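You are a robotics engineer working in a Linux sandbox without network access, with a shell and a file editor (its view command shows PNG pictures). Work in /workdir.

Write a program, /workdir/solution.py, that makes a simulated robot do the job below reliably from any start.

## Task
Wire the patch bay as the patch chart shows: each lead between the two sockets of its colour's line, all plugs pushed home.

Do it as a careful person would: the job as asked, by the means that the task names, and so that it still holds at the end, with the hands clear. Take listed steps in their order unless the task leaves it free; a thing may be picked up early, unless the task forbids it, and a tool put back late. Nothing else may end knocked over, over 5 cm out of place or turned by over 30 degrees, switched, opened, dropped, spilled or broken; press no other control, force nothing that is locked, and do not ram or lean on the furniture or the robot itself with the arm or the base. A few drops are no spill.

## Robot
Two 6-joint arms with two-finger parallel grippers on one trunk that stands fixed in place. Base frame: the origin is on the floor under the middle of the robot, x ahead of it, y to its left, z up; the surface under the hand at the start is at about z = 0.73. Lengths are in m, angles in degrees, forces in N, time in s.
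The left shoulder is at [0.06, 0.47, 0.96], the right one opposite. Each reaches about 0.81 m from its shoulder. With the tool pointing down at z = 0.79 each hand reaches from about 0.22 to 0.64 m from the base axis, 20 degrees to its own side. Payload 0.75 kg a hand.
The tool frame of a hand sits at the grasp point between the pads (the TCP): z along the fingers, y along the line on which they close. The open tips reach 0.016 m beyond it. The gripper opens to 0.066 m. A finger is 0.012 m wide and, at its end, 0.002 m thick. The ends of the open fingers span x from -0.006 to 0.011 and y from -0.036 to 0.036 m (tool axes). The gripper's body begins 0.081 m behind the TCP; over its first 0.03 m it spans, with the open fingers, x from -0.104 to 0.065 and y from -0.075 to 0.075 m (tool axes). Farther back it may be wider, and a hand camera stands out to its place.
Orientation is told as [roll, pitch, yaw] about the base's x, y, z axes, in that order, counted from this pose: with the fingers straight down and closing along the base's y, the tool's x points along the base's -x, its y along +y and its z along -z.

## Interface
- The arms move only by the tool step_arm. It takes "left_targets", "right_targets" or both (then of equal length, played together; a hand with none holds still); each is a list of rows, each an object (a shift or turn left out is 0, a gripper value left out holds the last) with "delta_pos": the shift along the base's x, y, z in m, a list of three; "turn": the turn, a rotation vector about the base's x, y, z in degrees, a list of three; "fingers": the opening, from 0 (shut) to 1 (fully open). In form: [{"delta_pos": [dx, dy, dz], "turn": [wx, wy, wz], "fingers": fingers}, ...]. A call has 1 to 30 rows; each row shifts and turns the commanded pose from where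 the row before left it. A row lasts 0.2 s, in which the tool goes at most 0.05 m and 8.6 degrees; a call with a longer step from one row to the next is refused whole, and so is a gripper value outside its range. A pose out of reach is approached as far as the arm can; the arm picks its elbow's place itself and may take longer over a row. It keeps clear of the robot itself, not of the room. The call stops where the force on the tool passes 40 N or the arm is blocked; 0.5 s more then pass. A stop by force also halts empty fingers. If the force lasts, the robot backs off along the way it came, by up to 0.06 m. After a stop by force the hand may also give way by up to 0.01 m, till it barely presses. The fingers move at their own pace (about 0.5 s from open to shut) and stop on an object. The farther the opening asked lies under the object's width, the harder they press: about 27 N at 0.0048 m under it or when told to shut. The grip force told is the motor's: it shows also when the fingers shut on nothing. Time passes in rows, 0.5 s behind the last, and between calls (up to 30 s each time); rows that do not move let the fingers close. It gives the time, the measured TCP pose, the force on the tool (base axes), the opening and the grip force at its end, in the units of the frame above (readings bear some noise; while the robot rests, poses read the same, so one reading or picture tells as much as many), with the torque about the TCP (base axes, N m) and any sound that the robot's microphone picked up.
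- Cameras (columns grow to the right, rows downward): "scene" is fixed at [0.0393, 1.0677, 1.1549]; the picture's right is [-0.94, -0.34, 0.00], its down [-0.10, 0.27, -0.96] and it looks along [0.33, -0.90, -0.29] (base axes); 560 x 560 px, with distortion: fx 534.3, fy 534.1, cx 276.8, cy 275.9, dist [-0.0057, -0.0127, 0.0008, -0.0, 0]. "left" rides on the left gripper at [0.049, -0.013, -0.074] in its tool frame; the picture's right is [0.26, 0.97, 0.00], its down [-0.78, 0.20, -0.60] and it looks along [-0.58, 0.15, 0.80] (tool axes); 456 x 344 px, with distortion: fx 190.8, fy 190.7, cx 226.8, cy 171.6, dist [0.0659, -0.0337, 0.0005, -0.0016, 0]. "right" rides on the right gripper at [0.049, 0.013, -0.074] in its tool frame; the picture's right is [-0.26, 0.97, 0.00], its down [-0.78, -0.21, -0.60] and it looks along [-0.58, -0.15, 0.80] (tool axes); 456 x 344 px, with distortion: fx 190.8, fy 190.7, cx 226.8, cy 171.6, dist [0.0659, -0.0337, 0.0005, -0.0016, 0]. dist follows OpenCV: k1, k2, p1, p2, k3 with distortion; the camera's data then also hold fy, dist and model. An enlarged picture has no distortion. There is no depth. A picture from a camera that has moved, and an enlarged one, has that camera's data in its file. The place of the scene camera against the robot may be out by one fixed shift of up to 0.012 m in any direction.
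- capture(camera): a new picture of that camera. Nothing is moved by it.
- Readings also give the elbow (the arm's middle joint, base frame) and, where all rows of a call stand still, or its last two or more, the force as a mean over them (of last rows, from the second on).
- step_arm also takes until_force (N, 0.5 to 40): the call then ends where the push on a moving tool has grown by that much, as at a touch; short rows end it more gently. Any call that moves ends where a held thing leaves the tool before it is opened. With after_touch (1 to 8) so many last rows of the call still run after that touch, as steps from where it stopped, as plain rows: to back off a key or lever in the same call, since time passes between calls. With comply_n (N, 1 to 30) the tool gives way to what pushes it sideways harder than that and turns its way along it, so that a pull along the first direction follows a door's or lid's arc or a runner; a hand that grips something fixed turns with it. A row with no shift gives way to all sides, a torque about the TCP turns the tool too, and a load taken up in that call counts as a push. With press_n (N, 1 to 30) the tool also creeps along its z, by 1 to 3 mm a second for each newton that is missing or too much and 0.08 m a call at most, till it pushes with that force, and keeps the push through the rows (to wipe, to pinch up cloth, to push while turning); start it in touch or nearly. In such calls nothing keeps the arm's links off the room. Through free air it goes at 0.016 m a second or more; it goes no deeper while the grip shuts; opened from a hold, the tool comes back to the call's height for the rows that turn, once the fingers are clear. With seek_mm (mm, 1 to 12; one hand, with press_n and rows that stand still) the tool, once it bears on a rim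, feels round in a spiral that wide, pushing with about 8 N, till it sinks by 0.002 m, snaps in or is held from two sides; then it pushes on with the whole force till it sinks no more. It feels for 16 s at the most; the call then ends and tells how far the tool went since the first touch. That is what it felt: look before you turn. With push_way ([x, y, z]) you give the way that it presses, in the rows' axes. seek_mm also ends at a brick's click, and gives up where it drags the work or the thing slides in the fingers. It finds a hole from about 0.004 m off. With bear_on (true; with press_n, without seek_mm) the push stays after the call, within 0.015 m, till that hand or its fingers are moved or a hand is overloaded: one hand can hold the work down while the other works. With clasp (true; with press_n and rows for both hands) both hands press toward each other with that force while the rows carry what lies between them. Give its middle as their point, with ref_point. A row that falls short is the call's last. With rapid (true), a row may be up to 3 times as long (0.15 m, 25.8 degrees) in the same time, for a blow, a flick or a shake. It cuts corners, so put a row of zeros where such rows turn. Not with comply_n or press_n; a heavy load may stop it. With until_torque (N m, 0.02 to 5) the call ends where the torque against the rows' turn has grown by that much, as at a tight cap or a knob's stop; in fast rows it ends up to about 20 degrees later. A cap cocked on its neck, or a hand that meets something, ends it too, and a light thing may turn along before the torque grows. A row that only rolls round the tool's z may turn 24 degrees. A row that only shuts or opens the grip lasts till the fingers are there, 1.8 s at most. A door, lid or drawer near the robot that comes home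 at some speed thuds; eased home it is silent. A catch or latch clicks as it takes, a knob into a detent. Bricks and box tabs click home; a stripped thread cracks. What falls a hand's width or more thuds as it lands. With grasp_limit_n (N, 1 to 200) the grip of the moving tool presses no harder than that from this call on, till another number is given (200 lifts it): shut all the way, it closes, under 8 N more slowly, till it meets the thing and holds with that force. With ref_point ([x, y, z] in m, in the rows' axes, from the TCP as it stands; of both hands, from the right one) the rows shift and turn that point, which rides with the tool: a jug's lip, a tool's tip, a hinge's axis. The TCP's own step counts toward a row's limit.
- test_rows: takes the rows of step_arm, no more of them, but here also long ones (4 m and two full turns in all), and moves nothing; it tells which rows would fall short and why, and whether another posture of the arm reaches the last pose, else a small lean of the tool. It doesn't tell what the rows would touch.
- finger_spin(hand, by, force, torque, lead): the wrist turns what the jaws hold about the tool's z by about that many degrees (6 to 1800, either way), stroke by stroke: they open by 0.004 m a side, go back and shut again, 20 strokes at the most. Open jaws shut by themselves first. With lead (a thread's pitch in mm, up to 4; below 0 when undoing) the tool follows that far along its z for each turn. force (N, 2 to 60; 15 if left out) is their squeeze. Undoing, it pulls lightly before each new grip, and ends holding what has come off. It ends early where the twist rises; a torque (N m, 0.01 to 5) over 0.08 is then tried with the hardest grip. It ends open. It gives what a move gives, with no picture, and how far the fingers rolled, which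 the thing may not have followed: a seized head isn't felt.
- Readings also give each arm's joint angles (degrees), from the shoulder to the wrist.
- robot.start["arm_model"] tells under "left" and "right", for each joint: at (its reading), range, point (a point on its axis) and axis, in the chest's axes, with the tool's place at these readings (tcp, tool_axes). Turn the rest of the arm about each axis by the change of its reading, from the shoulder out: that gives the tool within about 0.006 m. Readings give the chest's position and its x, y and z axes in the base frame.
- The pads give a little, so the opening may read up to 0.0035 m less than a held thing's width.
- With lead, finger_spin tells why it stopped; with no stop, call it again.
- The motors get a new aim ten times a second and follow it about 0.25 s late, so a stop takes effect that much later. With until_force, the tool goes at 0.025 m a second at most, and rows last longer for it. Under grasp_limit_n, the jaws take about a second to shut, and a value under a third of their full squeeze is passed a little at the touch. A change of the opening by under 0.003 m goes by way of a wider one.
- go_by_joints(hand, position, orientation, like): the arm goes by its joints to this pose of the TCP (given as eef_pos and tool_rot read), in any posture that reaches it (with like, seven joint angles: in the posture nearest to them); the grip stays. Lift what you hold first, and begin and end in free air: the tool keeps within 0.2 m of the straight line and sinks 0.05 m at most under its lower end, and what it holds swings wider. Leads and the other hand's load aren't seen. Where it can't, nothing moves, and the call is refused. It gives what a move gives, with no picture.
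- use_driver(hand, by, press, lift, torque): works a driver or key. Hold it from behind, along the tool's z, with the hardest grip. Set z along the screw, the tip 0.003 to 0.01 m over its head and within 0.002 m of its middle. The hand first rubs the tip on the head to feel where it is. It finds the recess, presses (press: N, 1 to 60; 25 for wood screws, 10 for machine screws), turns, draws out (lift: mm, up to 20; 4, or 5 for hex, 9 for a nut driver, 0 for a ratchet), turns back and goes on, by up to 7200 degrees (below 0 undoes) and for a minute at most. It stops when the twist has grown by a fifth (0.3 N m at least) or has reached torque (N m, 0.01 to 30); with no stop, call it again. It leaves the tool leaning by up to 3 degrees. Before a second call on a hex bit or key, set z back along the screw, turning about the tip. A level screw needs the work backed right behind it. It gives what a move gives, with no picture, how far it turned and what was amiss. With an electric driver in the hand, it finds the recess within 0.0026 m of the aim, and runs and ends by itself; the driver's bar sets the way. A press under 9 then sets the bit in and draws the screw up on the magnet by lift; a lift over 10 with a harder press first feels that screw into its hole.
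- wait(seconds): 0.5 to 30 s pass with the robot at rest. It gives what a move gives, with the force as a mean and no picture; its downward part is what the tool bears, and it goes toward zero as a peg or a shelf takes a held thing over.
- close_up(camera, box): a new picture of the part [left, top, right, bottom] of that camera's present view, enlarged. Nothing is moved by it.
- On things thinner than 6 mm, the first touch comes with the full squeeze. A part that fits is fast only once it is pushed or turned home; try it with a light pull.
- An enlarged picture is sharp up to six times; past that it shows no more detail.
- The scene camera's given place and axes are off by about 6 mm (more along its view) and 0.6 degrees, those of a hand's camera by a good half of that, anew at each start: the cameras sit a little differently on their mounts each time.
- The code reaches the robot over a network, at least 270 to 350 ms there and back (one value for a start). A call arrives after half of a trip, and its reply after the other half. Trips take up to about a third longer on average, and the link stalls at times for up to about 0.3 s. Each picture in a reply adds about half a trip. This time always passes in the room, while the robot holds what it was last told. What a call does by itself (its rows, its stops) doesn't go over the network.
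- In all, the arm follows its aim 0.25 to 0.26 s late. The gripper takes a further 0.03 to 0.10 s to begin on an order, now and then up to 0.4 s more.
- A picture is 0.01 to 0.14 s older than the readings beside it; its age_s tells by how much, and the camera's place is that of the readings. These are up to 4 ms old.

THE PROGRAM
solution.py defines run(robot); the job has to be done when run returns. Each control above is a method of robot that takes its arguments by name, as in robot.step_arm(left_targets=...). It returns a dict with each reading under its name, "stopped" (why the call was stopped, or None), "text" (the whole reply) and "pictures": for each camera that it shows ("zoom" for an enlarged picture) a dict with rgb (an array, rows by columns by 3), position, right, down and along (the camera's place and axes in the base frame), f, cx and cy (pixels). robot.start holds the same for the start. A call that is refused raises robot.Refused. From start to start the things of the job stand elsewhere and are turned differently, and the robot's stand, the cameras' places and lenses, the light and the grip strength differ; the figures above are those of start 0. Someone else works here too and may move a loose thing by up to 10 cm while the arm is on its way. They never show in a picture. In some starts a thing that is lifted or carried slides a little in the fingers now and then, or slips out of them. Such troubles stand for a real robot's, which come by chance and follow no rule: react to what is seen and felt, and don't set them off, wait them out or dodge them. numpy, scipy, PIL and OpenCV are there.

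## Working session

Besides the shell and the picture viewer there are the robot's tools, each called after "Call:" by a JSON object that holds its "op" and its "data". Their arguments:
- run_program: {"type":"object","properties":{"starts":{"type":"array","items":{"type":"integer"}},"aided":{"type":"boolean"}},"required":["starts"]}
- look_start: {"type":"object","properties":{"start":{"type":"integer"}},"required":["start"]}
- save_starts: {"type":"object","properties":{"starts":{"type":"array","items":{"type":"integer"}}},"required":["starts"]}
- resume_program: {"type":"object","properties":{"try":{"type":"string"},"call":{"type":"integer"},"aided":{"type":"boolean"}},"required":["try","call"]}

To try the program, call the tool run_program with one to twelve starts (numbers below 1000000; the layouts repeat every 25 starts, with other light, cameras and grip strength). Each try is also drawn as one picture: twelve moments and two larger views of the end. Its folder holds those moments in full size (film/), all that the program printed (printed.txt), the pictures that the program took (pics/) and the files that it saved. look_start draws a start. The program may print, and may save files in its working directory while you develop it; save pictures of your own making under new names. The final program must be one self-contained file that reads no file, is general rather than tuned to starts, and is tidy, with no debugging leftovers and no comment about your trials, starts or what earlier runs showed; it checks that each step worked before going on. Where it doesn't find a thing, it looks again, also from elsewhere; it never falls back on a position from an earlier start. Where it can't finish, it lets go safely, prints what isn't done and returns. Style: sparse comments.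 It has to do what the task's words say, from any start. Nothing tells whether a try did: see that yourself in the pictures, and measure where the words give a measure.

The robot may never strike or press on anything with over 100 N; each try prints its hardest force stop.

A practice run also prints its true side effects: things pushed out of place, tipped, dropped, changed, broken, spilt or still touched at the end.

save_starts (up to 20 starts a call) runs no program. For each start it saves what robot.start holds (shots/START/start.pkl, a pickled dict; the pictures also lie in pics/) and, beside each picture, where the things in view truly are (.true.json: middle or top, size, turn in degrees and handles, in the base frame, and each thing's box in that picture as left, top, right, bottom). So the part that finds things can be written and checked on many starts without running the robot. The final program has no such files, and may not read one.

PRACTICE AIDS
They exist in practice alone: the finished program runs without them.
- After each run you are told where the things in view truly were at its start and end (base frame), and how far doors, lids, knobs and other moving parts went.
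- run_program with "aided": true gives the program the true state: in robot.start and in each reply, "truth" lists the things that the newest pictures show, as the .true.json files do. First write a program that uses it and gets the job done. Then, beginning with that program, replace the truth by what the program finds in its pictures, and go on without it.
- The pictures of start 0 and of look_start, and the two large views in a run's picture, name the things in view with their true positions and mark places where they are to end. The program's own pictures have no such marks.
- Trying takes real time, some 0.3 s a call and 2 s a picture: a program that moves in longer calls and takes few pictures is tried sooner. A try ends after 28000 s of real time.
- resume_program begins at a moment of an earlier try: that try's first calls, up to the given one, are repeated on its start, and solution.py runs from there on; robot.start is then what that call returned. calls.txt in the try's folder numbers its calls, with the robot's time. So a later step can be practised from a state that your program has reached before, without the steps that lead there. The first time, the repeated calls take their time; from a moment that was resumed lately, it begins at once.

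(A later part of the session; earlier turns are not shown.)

```bash
cd /workdir && cat src/i_job.py
```

```text
# ---------------------------------------------------------------- the hands

# Tilts of a held plug, and how far behind and below its middle the free end of its lead then hangs.
HANGS = [(0, 0.078, 0.31), (25, 0.058, 0.33), (45, 0.042, 0.342)]
# The way of a hand that lifts a lead by its bend: shares of the way to its plugs, and heights.
LIFTING = [(0, 0.02), (0.3, 0.1), (1, 0.2), (1.3, 0.29)]
# The way of a hand that lays a lead down by its bend: distances from the bend's place, and heights.
LAYING = [(0.17, 0.27), (0.17, 0.22), (0.15, 0.175), (0.09, 0.14), (0.04, 0.085), (0.01, 0.03)]
Grip = collections.namedtuple("Grip", "cost arm plug pitch roll direct")
Pinch = collections.namedtuple("Pinch", "cost arm run point yaw flip pitch")


def sighting(arm, R, target, distance):
    """The tool's pose, turned as R, that has the target in the free part of its camera's view."""
    return pose(R, target - R @ apply(arm.eye(), distance * np.array([0, -0.42, 0.91])))


def nominal_hold(colour, pitch=22):
    plug = Plug(colour, np.zeros(3), X, 1)
    return plug.moved(inv(grasp_pose(plug, pitch, 0)))


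def flanks(centre, axis, along, across):
    """Points on both sides of a plug or cable."""
    return laid_out(mirrored(lattice(np.arange(*along, 0.001), np.arange(*across, 0.001))), centre[None], axis[None])[0]


def footprints(plug, along, inner, outer):
    """Points of the table within the fingers' width, at these distances from a plug's axis."""
    return flanks(plug.centre - 0.003 * Z, plug.axis, (along - 0.006, along + 0.0091), (inner, outer))


def hindrance(table, plug, along, gape):
    """The cost of what the fingers would enclose with a plug, or land on beside it."""
    edge = gape / 2 + 0.0005
    enclosed, underfoot = (table.clutter(footprints(plug, along, *span), plug.colour)
                           for span in ((0.0075, edge), (edge, edge + 0.004)))
    return 150 * (edge - 0.0075) * enclosed + 0.35 * underfoot + 4 * abs(along + 0.003) - 6 * gape


class Hands:
    """Looking, gripping, carrying and plugging in."""

    def __init__(self, robot):
        self.rig = Rig(robot)
        self.arms = self.rig.arms
        self.bay = Bay(self.rig)
        self.room = Room(self.rig, self.bay)
        self.table, self.home, self.misses = None, set(), []

    def can(self, arm, T, opening=RELEASE, clearance=0.015, margin=3):
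        return arm.sign * T[1, 3] > -0.12 and self.room.allows(arm, T, opening, clearance, margin)

    def flows(self, arm, poses):
        """Whether a hand that pinches a cable can go through these poses without swinging round."""
        last = None
        for T in poses:
            q = arm.solve(T)
            if not self.can(arm, T, PINCH, 0.008) or last is not None and np.abs(q - last).max() > 75 * DEG:
                return False
            last = q
        return True

    def make_way(self, arm, goals):
        other = self.arms[arm.sign > 0]
        if any(arm.sign * (T[1, 3] - other.tool[1, 3]) < 0.28 for T in goals):
            self.rest(other, 0.42 * other.sign)

    def travel(self, arm, *goals, fingers=None, step=0.035):
        self.make_way(arm, goals)
        way, q = [], arm.q
        for goal in goals:
            way += self.room.route(arm, q, goal, max(arm.opening, fingers or 0), arm.held)
            q = arm.solve(goal)
        if arm.move(*way, fingers=fingers, step=step)["stopped"]:
            raise Trouble(f"the {arm.side} hand was stopped on its way")

    def rest(self, arm, y=None):
        """Brings a hand to its lookout over the table."""
        x, middle, _ = self.room.middle
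        T = pose(aimed(-15 * arm.sign), [x - 0.16, y or middle + 0.3 * arm.sign, 1.1])
        if np.linalg.norm(arm.tool[:3, 3] - T[:3, 3]) > 0.03:
            self.travel(arm, T, step=0.045)
        if arm.opening < 0.06:
            arm.grip(OPEN)

    def withdraw(self):
        for arm in sorted(self.arms, key=lambda arm: arm.sign * (arm.tool[1, 3] - self.bay.place[1])):
            self.rest(arm)

    def find_bay(self, arm):
        for yaw, pitch, y in ((0, 48, 0.05), (-12, 44, 0.05), (12, 50, 0.05), (0, 54, 0.0), (0, 40, 0.1),
                              (-20, 50, 0.15), (20, 45, 0.0)):
            arm.move(pose(aimed(yaw * arm.sign, pitch), [0.3, y * arm.sign, 0.92]), fingers=OPEN)
            note('find')
            if self.bay.recognise(self.rig.look(arm)):
                self.room.middle = np.r_[self.bay.place[:2], TABLE]
                return
        raise Trouble("the patch bay was not found")

    def calibrate(self, arm):
        """Looks at the sockets in many postures, to learn how the arm's readings err."""
        s = arm.sign
        for yaw, pitch, roll, distance, y in ((0, 50, 0, 0.19, 0.03), (20, 45, 0, 0.18, 0.08), (0, 45, 22, 0.18, 0.09),
                                              (0, 68, 0, 0.18, 0.05), (0, 45, -25, 0.18, 0.03),
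                                              (-35, 50, 0, 0.2, 0.0), (-55, 35, 0, 0.22, 0.03),
                                              (-20, 25, 0, 0.19, 0.05), (0, 22, -15, 0.19, 0.03)):
            T = sighting(arm, aimed(yaw * s, pitch, roll * s), apply(self.bay.pose, [0, y * s, 0]), distance)
            if self.room.allows(arm, T, OPEN, 0.02, 0):
                self.travel(arm, T)
                note('cal')
                self.bay.learn(self.rig.look(arm, apply(self.bay.pose, [[0, y * s + d, 0] for d in (-0.09, 0.09)])))
                self.room.middle[:2] = self.bay.place[:2]

    def study_chart(self, arm):
        for yaw, pitch, y in ((0, 66, 0.38), (0, 58, 0.38), (12, 66, 0.38), (-12, 62, 0.4), (0, 74, 0.34)):
            self.travel(arm, pose(aimed(yaw, pitch), [0.33, self.bay.place[1] + y, 0.98]))
            note('chart')
            whole = self.rig.look(arm)
            for grid in find_grids(whole):
                corners = whole.pose[:3, 3] + whole.rays(grid) @ whole.pose[:3, :3].T
                found = read_chart(self.rig.look(arm, corners, 16))
                if found:
                    self.room.chart, lines = found
                    return lines
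        raise Trouble("the patch chart could not be read")

    def get_bearings(self):
        """Finds the bay and reads the chart."""
        left, right = self.arms
        for arm in self.arms:
            arm.move(pose(aimed(0, 20), [0.3, 0.36 * arm.sign, 0.97]))
        self.find_bay(right)
        self.calibrate(right)
        self.rest(right, -0.42)
        self.find_bay(left)
        self.calibrate(left)
        return self.study_chart(left)

    def overlook(self):
        self.withdraw()
        views = []
        for arm, ys in itertools.product(self.arms, ((-0.06, 0.29), (0.21, 0.58))):
            region = lattice((-0.26, 0.17), np.multiply(ys, arm.sign), [0]) + self.room.middle
            note('over', place=self.bay.place, filled=dict(self.room.filled))
            views.append((self.rig.look(arm, region, 0), region))
        self.table = Table(self.room, views)
        self.room.edge = self.room.edge or self.table.front_edge()

    def search(self, near=None):
        """Adds views of the table from nearer and from other sides, one by one."""
        looks = [(arm, aimed(yaw * arm.sign, pitch), self.room.middle + [x, y * arm.sign, 0])
                 for arm in self.arms for yaw, pitch, x, y in (
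                     (-15, 0, -0.12, 0.1), (-15, -10, -0.2, 0.1), (-70, 20, -0.12, 0.15), (-15, 25, -0.02, 0.15),
                     (-15, 15, 0.06, 0.28), (-15, 0, -0.12, 0.3), (-15, -10, -0.2, 0.35), (-15, 0, -0.1, 0.48))]
        if near is not None:
            looks = sorted(looks, key=lambda look: np.linalg.norm(look[2] - near))[:4]
        for arm, R, target in looks:
            T = sighting(arm, R, target, 0.28)
            if self.can(arm, T, OPEN, 0.02, 1):
                self.travel(arm, T)
                region = target + lattice((-0.12, 0.12), (-0.17, 0.17), [0])
                note('search')
                self.table = Table(self.room, self.table.views + [(self.rig.look(arm, region), region)])
                yield

    def way_in(self, arm, held, socket):
        """The cost and the roll of the best way for this hand to push the held plug home, or None."""
        ways, mouth = [], self.bay.mouth(socket)
        for roll in (0, -10, 10, -20, 20):
            T = insertion_pose(held, mouth, roll, HOME * X)
            margin = arm.margin(T)
            if margin > 4 and self.room.clearance(T, RELEASE, plugs=False) > 0.001:
                ways.append((abs(roll) + 15 - min(margin, 15), roll))
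                if margin > 15:
                    break
        return min(ways, default=None)

    def handy(self, plug, arms):
        """Whether one of these hands can grip the plug well, even if it lies a little askew."""
        askew = [Plug(plug.colour, plug.centre, rot(turn * DEG * Z) @ plug.axis, 1) for turn in (15, -15)]
        return any(all(any(self.can(arm, grasp_pose(p, 22, roll), GAPE, 0.015, 6) for roll in (0, -10, 10))
                       for p in askew) for arm in arms)

    def pinches(self, cable, runs, best):
        """Ways to pinch a cable at these distances from its plug, the best first."""
        found = []
        for run in runs:
            bit = cable.path[round(run / STRIDE) - 2:][:5]
            point, tangent = bit[2], heading(bit[4] - bit[0])
            cost = (60 * self.table.clutter(flanks(point, level(tangent), (-0.008, 0.009), (0.006, 0.014)))
                    + 40 * (1 - self.table.shade(bit, cable.colour).mean()) + 800 * abs(run - best)
                    + 25 * sum(np.linalg.norm(point - miss) < 0.008 for miss in self.misses))
            for arm, flip, pitch in itertools.product(self.arms, (0, 180), (0, 15, -15, 30)):
                G = pinch_pose(point, tangent + flip, pitch)
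                if point[0] > self.room.edge + 0.006 and all(self.can(arm, T, PINCH, 0.008) for T in (G, raised(G, 0.04))):
                    found.append(Pinch(cost + 0.3 * abs(pitch), arm, run, point, tangent + flip, flip, pitch))
        return sorted(found, key=lambda pinch: pinch.cost)

    def pinch_up(self, colour, pinch):
        """Pinches a cable and raises it a little; gives the pinch as it was made."""
        arm, yaw = pinch.arm, pinch.yaw
        deeper = 0.002 * min(sum(np.linalg.norm(pinch.point - miss) < 0.04 for miss in self.misses), 2)
        self.misses.append(pinch.point)
        self.travel(arm, raised(pinch_pose(pinch.point, yaw, pinch.pitch), 0.04), fingers=PINCH)
        note('cord', colour=colour, point=pinch.point, yaw=yaw)
        view = self.rig.look(arm, pinch.point + lattice((-0.03, 0.03), (-0.03, 0.03), [0]))
        found = Table(self.room, [(view, None)]).cord(colour, pinch.point, yaw)
        if found is None:
            raise Trouble(f"the {colour} cable is not where it was")
        G = pinch_pose(np.r_[found[0][:2], TABLE - 0.002 - deeper], found[1], pinch.pitch)
        if not self.room.allows(arm, G, PINCH, 0.004, 0):
            raise Trouble(f"the {colour} cable cannot be pinched there")
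        arm.move(raised(G, 0.02), G, step=0.01)
        log('pinch down', (arm.tool - G)[:3, 3] * 1000 @ G[:3, :3], arm.read('force'))
        if arm.read("force")[2] > 15:
            arm.send([{"delta_pos": [0, 0, 0.002]}])
        self.shut(arm)
        log('pinched', (arm.tool - G)[2, 3] * 1000, arm.opening)
        arm.move(raised(G, 0.02), step=0.01)
        log('pinch up', arm.opening)
        if not 0.0008 < arm.opening < 0.0055:
            raise Trouble(f"the fingers did not close well on the {colour} cable")
        self.misses.pop()
        arm.grip(0, CABLE_SQUEEZE)
        return pinch._replace(yaw=found[1])

    def lay(self, arm, way):
        """Takes a pinched cable along this way and lets go of it at the end."""
        self.make_way(arm, way)
        if arm.move(*way[:-1], step=0.022)["stopped"]:
            raise Trouble(f"the {arm.side} hand was stopped with a cable")
        arm.move(way[-1], step=0.012)
        self.let_go(arm)

    def shut(self, arm):
        if arm.grip(0)["stopped"]:
            arm.move(raised(arm.tool, 0.002))
            arm.grip(0)

    def let_go(self, arm):
        log('let go', arm.opening, arm.read('finger_force'))
        arm.held = None
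        arm.grip(RELEASE)
        arm.move(raised(arm.tool, 0.03), step=0.015)

    def approach(self, grip):
        """Looks at the plug from beside and from above; gives it as it lies, and the table round it."""
        arm, plug, views = grip.arm, grip.plug, []
        for offsets in (((0.07, 0.035), (0.07, -0.035), (0.04, 0.035), (0.04, -0.035)), ((0.045, 0),)):
            G = grasp_pose(plug, grip.pitch, grip.roll)
            poses = [shifted(raised(G, height), aside * G[:3, 1]) for height, aside in offsets]
            T = next((T for T in poses if self.room.allows(arm, T, GAPE, 0.012)), raised(G, 0.03))
            self.travel(arm, T, fingers=GAPE)
            note('hover', colour=plug.colour, plug=vars(plug))
            views.append(self.rig.look(arm, plug.at(np.array([-0.055, 0.065])), 25))
            near = Table(self.room, [(views[-1], plug.centre + [[-0.045], [0.045]])])
            seen = min(near.plugs(plug.colour), key=lambda p: np.linalg.norm(p.centre - plug.centre), default=None)
            if seen is None or np.linalg.norm(seen.centre - plug.centre) > 0.025:
                raise Trouble(f"the {plug.colour} plug is not where it was")
            log('hover', (seen.centre - plug.centre) * 1000, round(heading(seen.axis) - heading(plug.axis), 1), round(seen.score, 2))
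            plug = seen
        propped = triangulate(views, plug)
        log('triangulated', (propped.centre - plug.centre) * 1000, round(np.arcsin(propped.axis[2]) / DEG, 1), round(propped.score, 2))
        return propped if propped.centre[2] > plug.centre[2] + 0.008 else plug, near

    def pick(self, grip):
        arm, pitch, roll = grip.arm, grip.pitch, grip.roll
        plug, near = self.approach(grip)
        along, gape = min(itertools.product((-0.003, -0.007, 0.001), (GAPE, RELEASE, PINCH)),
                          key=lambda option: hindrance(near, plug, *option))
        covered = near.clutter(flanks(plug.centre, plug.axis, (0.018, TIP), (0.006, 0.008))) > 0.1
        G = grasp_pose(plug, pitch, roll, along)
        log('finger room', round(hindrance(near, plug, along, gape), 2), along, gape, 'covered' * int(covered))
        if not self.room.allows(arm, G, gape, 0.001, 0):
            raise Trouble(f"the {plug.colour} plug cannot be gripped that way")
        arm.move(raised(G, 0.02), grasp_pose(plug, pitch, roll, along, gape), step=0.01, fingers=gape)
        if roll or arm.tool[2, 3] > G[2, 3] + 0.001:
            arm.move(G, fingers=PINCH)
        log('down', (arm.tool - G)[:3, 3] * 1000 @ G[:3, :3], (arm.tool - G)[2, 3] * 1000)
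        self.shut(arm)
        log('shut', (arm.tool - G)[2, 3] * 1000, arm.opening)
        if not 0.008 < arm.opening < 0.0134:
            note('badgrip', colour=plug.colour), self.rig.look(arm, plug.at(np.array([-0.04, 0.05])), 25)
            raise Trouble(f"the fingers did not close well on the {plug.colour} plug")
        arm.held = guess = plug.moved(inv(arm.tool))
        guess.centre[1], guess.axis = 0, unit(guess.axis * [1, 0, 1])
        # A pin that lies under a cable is drawn out backwards.
        way = [shifted(raised(G, up), -back * plug.axis) for up, back in ((0.007, 0), (0.008, 0.03), (0.03, 0.035))]
        if not covered or not all(self.room.allows(arm, T, RELEASE, 0.002, 0) for T in way):
            way = [raised(G, 0.03)]
        arm.move(*way, step=0.012)
        note('lifted', colour=plug.colour, held=vars(guess))
        held = find_held(self.rig.look(arm, apply(arm.tool, guess.at(np.array([-0.035, 0.055]))), 10), guess)
        log('lifted', round(held.score, 2), held.centre * 1000, round(pitch_of(held), 1), arm.opening, firm(held))
        if arm.opening < 0.008 or held.score < 0.5:
            arm.move(G, step=0.015)
            arm.held = None
            raise Trouble(f"the {plug.colour} plug is not in the fingers")
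        arm.held = held

    def carry(self, arm, goal):
        """Lifts the held plug over the other cables and brings it to the goal."""
        height = max(goal[2, 3] + 0.01, TABLE + min(0.11, 0.04 + np.linalg.norm((goal - arm.tool)[:2, 3])))
        way = [shifted(T, (height - T[2, 3]) * Z) for T in (arm.tool, goal)]
        self.travel(arm, *[T for T in way if self.can(arm, T)], goal, step=0.025)

    def over_middle(self, T):
        """This pose, shifted to where a lead that hangs from the hand is clear of the bay and the table's edge."""
        x = T[0, 3] - self.room.middle[0]
        return shifted(T, (np.clip(x, -0.13, -0.08) - x) * X)

    def survey(self, arm, socket, slide):
        """Looks at the panel round a socket to see how far the bay has slid; gives the empty sockets."""
        panel = apply(self.bay.mouth(socket), lattice([0], (-0.14, 0.14), (-0.02, 0.02)))
        note('panel', sock=socket)
        return self.bay.follow(self.rig.look(arm, panel), slide)

    def check(self, arm, colour, socket, snapped):
        """Looks at a socket from above and notes whether a plug is in it and home; gives the depth of its tip."""
        empty = socket in self.survey(arm, socket, 0.002 if snapped else 0.006)
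        mouth = self.bay.mouth(socket)
        note('after', colour=colour, sock=socket, place=self.bay.place)
        plug = find_seated(self.rig.look(arm, apply(mouth, [-0.06 * X, 0.02 * Z]), 20), colour, mouth)
        self.room.filled[socket] = colour
        self.home.discard(socket)
        if plug is None and empty:
            del self.room.filled[socket]
            raise Trouble(f"the {colour} plug is not in its socket")
        depth = plug.at(TIP)[0] if plug else HOME - 0.005 * (not snapped)
        if depth > HOME - 0.0025:
            self.home.add(socket)
        return depth

    def drive(self, insertion, action):
        """Runs an insertion and lets go of the plug, or else draws it out again."""
        arm = insertion.arm
        try:
            action()
        except Trouble:
            log('drive', _tb.format_exc(limit=-1))
            arm.held = insertion.held
            if insertion.jammed or insertion.tip[0] < 10 or arm.opening < 0.004:
                self.room.filled.pop(insertion.socket, None)
                insertion.withdraw()
                self.survey(arm, insertion.socket, 0.008)
                raise
        self.let_go(arm)
        arm.move(shifted(raised(arm.tool, 0.03), -0.035 * self.bay.pose[:3, 0]), step=0.02, fingers=OPEN)

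    def secure(self, arm, colour, socket, roll, snapped):
        """Checks that a plug is home; grips it again and pushes if it is not."""
        for attempt in range(3):
            depth = self.check(arm, colour, socket, snapped)
            if socket in self.home:
                return
            if attempt < 2:
                insertion = Insertion(arm, self.bay, nominal_hold(colour), socket, roll)
                T = insertion.pose(1000 * depth, 0, 0)
                self.travel(arm, raised(T, 0.04), fingers=RELEASE)
                arm.move(T, step=0.008)
                self.shut(arm)
                self.drive(insertion, insertion.resume)
                snapped = insertion.snapped
        raise Trouble(f"the {colour} plug is not home")
```

```bash
cd /workdir && cat src/g_table.py src/e_room.py
```

```text
# ---------------------------------------------------------------- the table top

LENGTH, STRIDE, CORD, CELL = 0.27, 0.005, 0.0022, 0.002
# A cable is set in a U. Its hand is 1 if it leads to the left of the plug it was traced from, else -1.
Cable = collections.namedtuple("Cable", "colour path hand score")
# A place for a whole lead, and the move that brings it there: "drag", "lift", or a lift with a "trail" at its end.
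Bed = collections.namedtuple("Bed", "cost bend yaw move")
TRAIL = 0.11
# Waiting leads lie in lanes at these distances from the table's edge; the outer lanes are filled first.
LANES, LANE_COSTS = np.array([0.065, 0.15, 0.235, 0.32]), np.array([0, 20, 20, 0])


def mirrored(half):
    return np.r_[half, np.multiply(half, [1, -1])]


# A lead at rest, measured from the middle of its bend: along it and across it.
SPAN = 0.145
U_CABLE = mirrored([(0, 0.004), (0.002, 0.013), (0.008, 0.022), (0.014, 0.029),
                    *lattice(np.arange(0.02, 0.11, 0.01), [0.036])])
U_PLUGS = mirrored(lattice(np.arange(0.115, 0.2, 0.01), np.arange(0.008, 0.04, 0.01)))
U_OUTLINE = mirrored([(0, 0.01), (0.03, 0.037), (SPAN + TIP, 0.033)])


def laid_out(shape, origins, axes):
    return origins[:, None] + shape[:, :1] * axes[:, None] + shape[:, 1:] * np.cross(Z, axes)[:, None]


def mate_of(plug, hand, spread):
    """Where a lead's other plug lies when the U is spread open by this angle."""
    back, aside = (np.interp(spread, (0, 25, 50, 70, 90), v)
                   for v in ((0, 0.055, 0.095, 0.122, 0.155), (0.043, 0.098, 0.127, 0.14, 0.15)))
    yaw = heading(plug.axis)
    centre = plug.centre - back * level(yaw) + hand * aside * level(yaw + 90)
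    return Plug(plug.colour, np.r_[centre[:2], TABLE + RADIUS], level(yaw + hand * spread), 1)


def dragged(cable, bends, share=1.0):
    """A lead's bend and heading after this share of a straight pull of its bend to these places."""
    start = cable.path[len(cable.path) // 2]
    back = heading((start - bends).T)
    skew = heading(cable.path[[0, -1]].mean(0) - start) - back
    fading = np.exp(-share * np.linalg.norm(bends - start, axis=-1) / SPAN)
    return start + share * (bends - start), back + 2 * np.arctan(fading * np.tan(skew * DEG / 2)) / DEG


def remembered(method):
    def recall(self, key):
        if (method, key) not in self.known:
            self.known[method, key] = method(self, key)
        return self.known[method, key]
    return recall


class Table:
    """What lies on the table, as some views show it, each within its region."""

    def __init__(self, room, views):
        self.room, self.views, self.known = room, views, {}

    @remembered
    def plugs(self, colour):
        found = [find_plugs(view, colour, region, functools.partial(self.in_sight, view)) for view, region in self.views]
        return distinct([plug for plug in sum(found, []) if plug.centre[0] > self.room.edge - 0.01], 0.02)

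    def in_sight(self, view, point):
        ray = np.linspace(point, view.pose[:3, 3], 100)
        return self.room.gap(ray, plugs=False).min() > 0 and self.room.plug_gap(ray).min() > 0.005

    def shades(self, points, *names):
        """How surely each view shows one of these shades at each point."""
        spots = [(view, view.project(points)) for view, _ in self.views]
        return np.array([view.inside(px) * sum(sample(view.shades[name], px) for name in names) for view, px in spots])

    def shade(self, points, *names):
        return self.shades(points, *names).max(0)

    def clutter(self, points, *ignoring):
        """The share of these points that is not seen to be bare table."""
        return 1 - np.minimum(1.5 * self.shade(points, "wood", *ignoring), 1).mean(-1)

    def front_edge(self):
        x, y, _ = self.room.middle
        xs = x + np.arange(-0.29, -0.19, 0.001)
        wood = self.shade(lattice(xs, y + np.arange(-0.5, 0.5, 0.005), [TABLE]).reshape(len(xs), -1, 3), "wood").mean(1)
        return xs[2 + np.argmax(wood[4:] - wood[:-4])]

    @remembered
    def taken(self, colour):
        """A map of where the other leads lie; what is hidden counts a little."""
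        grid = np.dstack(np.broadcast_arrays(*np.meshgrid(*(np.arange(n) for n in (260, 640))), 0)) * CELL + self.corner
        taken = 0.15 * (1 - np.minimum(1.5 * self.shade(grid, "wood"), 1))
        for (_, region), others in zip(self.views, self.shades(grid, *set(TINTS) - {colour})):
            taken = np.maximum(taken, others * ((grid > region.min(0)) & (grid < region.max(0)))[..., :2].all(2))
        own = cv2.dilate(1.0 * (self.shade(grid, colour) > 0.3), np.ones((5, 5)))
        for plug in self.plugs(colour)[:2]:
            cv2.line(own, *((plug.at(np.array([TAIL, TIP])) - self.corner)[:, :2] / CELL).round().astype(int).tolist(), 1, 7)
        return cv2.blur(cv2.dilate(cv2.blur(np.float32(taken * (1 - own)), (2, 2)), np.ones((4, 4))), (3, 3))

    @property
    def corner(self):
        return self.room.middle - [0.28, 0.64, -CORD]

    def taken_at(self, colour, points):
        cells = np.array_split((points - self.corner)[..., :2] / CELL, len(points) // 9000 + 1)
        return np.concatenate([sample(self.taken(colour), part) for part in cells])

    def crowding(self, colour, points):
        """How much other leads are in the way of each set of points."""
        taken = self.taken_at(colour, points)
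        return taken.mean(1) + 0.08 * taken.max(1)

    def crossed(self, cable):
        """Whether another lead shows on both sides of this cable somewhere."""
        aside = 0.009 * np.cross(Z, unit(np.gradient(cable.path, axis=0)))
        sides = self.taken_at(cable.colour, cable.path + [aside, -aside])
        return cv2.dilate(sides, np.ones((1, 7))).min(0).max() > 0.55

    @remembered
    def trace(self, plug):
        """Follows the cable from a plug to its other end."""
        turns, start = np.array([0, 4, -4, 10, -10, 18, -18, 30, -30]), plug.at(TAIL)
        paths, yaws, scores = start[None, None], np.array([heading(-plug.axis)]), np.zeros(1)
        for run in np.arange(STRIDE, LENGTH + 0.001, STRIDE):
            yaws = np.add.outer(yaws, turns).ravel()
            ends = np.repeat(paths[:, -1], len(turns), 0) + STRIDE * level(yaws)
            ends[:, 2] = np.interp(run, (0.02, 0.12), (start[2], TABLE + CORD))
            own = self.shade(ends, plug.colour)
            scores = np.add.outer(scores, -0.5 * (turns / 30) ** 2).ravel() + own
            scores -= 0.6 * (1 - own) * self.shade(ends, "wood")
            order = np.argsort(-scores)
            cells = np.c_[ends[:, :2] / 0.0015, yaws / 10].round()[order] @ [1e8, 1e4, 1]
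            best = order[np.sort(np.unique(cells, return_index=True)[1])[:250]]
            paths = np.concatenate([paths[best // len(turns)], ends[best, None]], 1)
            yaws, scores = yaws[best], scores[best]
        return Cable(plug.colour, paths[0], 1 if yaws[0] < heading(-plug.axis) else -1, scores[0] / len(paths[0]))

    def outline(self, cable, first, last):
        """Points along a lead's cable and a part of its plugs, close together."""
        ends = [plug.at(np.arange(first, last, 0.001)) for plug in self.plugs(cable.colour)[:2]]
        return np.concatenate([*np.linspace(cable.path[2:-3], cable.path[3:-2], 5, endpoint=False), *ends])

    def lies_on(self, upper, lower):
        """Whether the first of these leads hides the second where they cross."""
        points = self.outline(lower, -0.012, 0.012)
        gaps = np.linalg.norm(points[:, None, :2] - self.outline(upper, TAIL, TIP)[:, :2], axis=2).min(1)
        if gaps.min() > 0.002:
            return False
        seen = self.shades(points[gaps < 0.015], lower.colour)
        return (seen[seen.sum(1).argmax(), gaps[gaps < 0.015] < 0.004] < 0.3).sum() >= 3

    def cord(self, colour, point, yaw):
        """The nearest straight bit of this cable: its middle and heading, or None."""
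        aside, turn = lattice(np.arange(-0.018, 0.0181, 0.0005), np.arange(-45, 46, 5)).T
        centres, axes = point + aside[:, None] * level(yaw + 90), level(yaw + turn)
        on, off = (self.shade(laid_out(lattice(np.linspace(-0.006, 0.006, 7), across), centres, axes), colour).mean(1)
                   for across in ((-0.0015, 0, 0.0015), (-0.0045, 0.0045)))
        scores = on - off - 10 * np.abs(aside) - 0.002 * np.abs(turn)
        best = scores.argmax()
        log('cord', round(aside[best] * 1000, 1), turn[best], round(scores[best], 2))
        return (centres[best], yaw + turn[best]) if scores[best] > 0.45 else None

    def berths(self, colour, centres, axes):
        """The cost of laying plugs of this colour here: each needs bare table round it."""
        points = laid_out(lattice(np.arange(-0.03, 0.05, 0.005), np.arange(-0.024, 0.025, 0.004)), centres, axes)
        return 100 * self.crowding(colour, points) + self.room.hazard(points[:, ::11])

    def overlap(self, colour, bends, yaws):
        """The cost of the other leads under a whole lead that lies so."""
        return sum(weight * self.crowding(colour, laid_out(shape, bends, level(yaws)))
                   for weight, shape in ((300, U_PLUGS), (200, U_CABLE)))

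    def beds(self, cable, move, aside):
        """Beds for a lead, either aside or in the middle."""
        room, colour = self.room, cable.colour
        x, y, yaws = lattice(np.arange(0.03, 0.38, 0.005), np.arange(-0.55, 0.56, 0.02),
                             [0] if move == "drag" else range(-180, 180, 15)).T
        bends, costs = np.c_[x, y, 0 * x] + [room.edge, room.middle[1], TABLE + CORD], 25.0 + 10 * (move == "lift")
        if move == "drag":
            (start, first), (_, yaws) = dragged(cable, bends, 0), dragged(cable, bends)
            # Plugs catch on a cable that crosses their lead.
            costs = 60 * self.crossed(cable) + 1000.0 * (((start - bends) * level(first)).sum(1) < 0.015)
        axes = level(yaws)
        inset = x + SPAN * axes[:, 0]
        if move != "drag":
            # Plugs that are lowered onto the table may topple sideways.
            costs += 1000 * (inset < 0.1) + 1000 * np.maximum(0.125 - inset, 0)
        if aside:
            costs += np.min(500 * (np.abs(x[:, None] - LANES) + np.abs(inset[:, None] - LANES)) + LANE_COSTS, 1)
            costs += 15 * (axes[:, 1] * y > 0) + 20 * np.abs(np.abs(y) - 0.5) + 1000 * (np.abs(y) < 0.25)
        else:
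            costs += 1000 * (np.abs(bends[:, 1] + SPAN * axes[:, 1]) > 0.16) + 1000 * (x.round(3) * 1000 % 10 > 1)
        bends, yaws, axes, costs = (v[costs < 200] for v in (bends, yaws, axes, costs))
        outline = laid_out(U_OUTLINE, bends, axes)
        costs += room.hazard(outline) + 1000 * aside * room.work_area(outline, 0.02).max(1)
        if move == "trail":
            costs += room.hazard(outline + TRAIL * axes[:, None])
        bends, yaws, axes, costs = (v[costs < 200] for v in (bends, yaws, axes, costs))
        if len(bends):
            costs += self.overlap(colour, bends, yaws)
            if move == "drag":
                costs += sum(self.overlap(colour, *dragged(cable, bends, share)) for share in (0.4, 0.7)) / 6
            if move == "trail":
                costs += self.overlap(colour, bends + TRAIL * axes, yaws) / 3
        return [Bed(*bed, move) for bed in zip(costs, bends, yaws)]


# ---------------------------------------------------------------- free space

FINGERTIP = np.array([0.003, 0, 0.016])


def hand_balls(opening):
    """Balls (x, y, z, radius in the tool frame) that stand for the hand and wrist."""
    w = opening / 2
    pairs = [(0.003, w + 0.002, 0.008, 0.006), (0.002, w + 0.005, -0.01, 0.010), (0, w + 0.011, -0.035, 0.016),
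             (0, w + 0.016, -0.06, 0.022), (0, 0.055, -0.1, 0.028), (0, 0.02, -0.1, 0.028)]
    singles = [(0.052, 0, -0.075, 0.024), (-0.08, 0, -0.125, 0.032), (-0.04, 0, -0.14, 0.025),
               (0, 0, -0.145, 0.036), (0, 0, -0.2, 0.042)]
    return np.array(singles + [(x, s * y, z, r) for x, y, z, r in pairs for s in (1, -1)])


def box_gap(points, low, high):
    out = np.maximum(np.subtract(low, points), points - high)
    return np.linalg.norm(np.maximum(out, 0), axis=-1) + np.minimum(out.max(-1), 0)


def rod_gap(points, a, b):
    t = np.clip((points - a) @ (b - a) / ((b - a) @ (b - a)), 0, 1)
    return np.linalg.norm(points - a - t[..., None] * (b - a), axis=-1)


class Room:
    """What the hands must keep clear of, apart from the table top."""

    def __init__(self, rig, bay):
        self.rig, self.bay = rig, bay
        self.chart, self.edge, self.filled, self.spare_side = None, 0, {}, 0
        # The point of the table where the panel stood at first; the bay may slide, the room does not.
        self.middle = None

    def gap(self, points, plugs=True):
        """Distances to the bay, its plugs, the chart, the wall with what hangs on it, the shelf and the stand."""
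        x, y, _ = self.middle
        gaps = [box_gap(apply(inv(self.bay.pose), points), [-0.004, -0.15, -1], [0.15, 0.15, 0.057]),
                box_gap(points, [x + 0.095, -1, 0.92], [2, y - 0.07, 2]),
                box_gap(points, [x + 0.095, -1, 1.04], [2, 1, 2]),
                box_gap(points, [-1, -1, 0.775], [0.172, 1, 0.835]),
                box_gap(points, [x - 0.065, -2, 0], [2, y - 0.595, 2]),
                x + 0.21 - points[..., 0]]
        gaps += [rod_gap(points, arm.shoulder, arm.shoulder - 0.1 * Z) - 0.09 for arm in self.rig.arms]
        if plugs:
            gaps.append(self.plug_gap(points))
        if self.chart is not None:
            gaps.append(box_gap(apply(inv(self.chart), points), [-0.006, -0.215, -0.3], [0.3, 0.215, 0.11]))
        return np.min(gaps, axis=0)

    def plug_gap(self, points):
        local = apply(inv(self.bay.pose), points)
        gaps = [rod_gap(local, SOCKETS[k], SOCKETS[k] - 0.045 * X) - RADIUS for k in self.filled]
        return np.min([np.ones(local.shape[:-1]), *gaps], axis=0)

    def hazard(self, outlines):
        """The cost of laying things down with these outlines, near the table's edges or an obstacle."""
        x, y = outlines[..., 0] - self.edge, outlines[..., 1] - self.middle[1]
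        off = (x < 0.012) | (np.abs(y) > 0.565) | (self.gap(outlines, plugs=False) < 0.012)
        return 1000.0 * off.any(1) + 15 * ramp(x.min(1), 0.032, 0.012)

    def work_area(self, points, border=0):
        """How urgently the plugged leads need the table at these points, from 0 to 1."""
        x, y, _ = np.moveaxis(points - self.bay.place[:3], -1, 0)
        inside = (x < border - 0.01) & (np.abs(y) < 0.275 + border)
        return inside * np.where(self.spare_side * y > 0.1 + border, 0.04, 1)

    def clearance(self, T, opening, plugs=True):
        balls = hand_balls(opening)
        return (self.gap(apply(T, balls[:, :3]), plugs) - balls[:, 3]).min()

    def allows(self, arm, T, opening, clearance=0.008, margin=1):
        return arm.margin(T) > margin and self.clearance(T, opening) > clearance

    def route(self, arm, q, goal, opening, held=None):
        """Poses that lead from these joint readings to the goal through free air."""
        start, balls = arm.true(q), hand_balls(opening)
        if held is not None:
            balls = np.r_[balls, np.c_[held.at(np.array([TAIL, SHOULDER, TIP])), [0.005] * 3]]

        def room(T):
            points = apply(T, balls[:, :3])
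            return (np.minimum(self.gap(points), points[:, 2] - TABLE - 0.02) - balls[:, 3]).min()

        def drawn_back(T, height, back):
            x, y, z = T[:3, 3]
            return pose(T[:3, :3], [max(min(x, self.bay.place[0] - back), min(x, 0.29)), y, max(z, height)])

        wanted, best = min(0.02, room(start) - 0.003, room(goal) - 0.003), (-1, None)
        detours = [(0.8, -1), (0.8, 0), (0.8, 0.11), (0.84, 0.11), (0.84, 0.16), (0.88, 0.13), (0.93, 0.13)]
        ways = [[]] + [[drawn_back(T, *detour) for T in ends]
                       for detour in detours for ends in ([goal], [start], [start, goal])]
        for way in ways:
            if all(arm.margin(T) > 0 for T in way):
                least = min(room(arm.true(q)) for q in arm.plan(q, way + [goal], 0.025, 12))
                if least >= wanted:
                    return way + [goal]
                best = max(best, (least, way), key=lambda b: b[0])
        log('tight route', round(wanted, 3), round(best[0], 3))
        if best[0] < min(wanted, 0.005) - 0.005:
            raise Trouble(f"the {arm.side} hand finds no free way")
        return best[1] + [goal]
```

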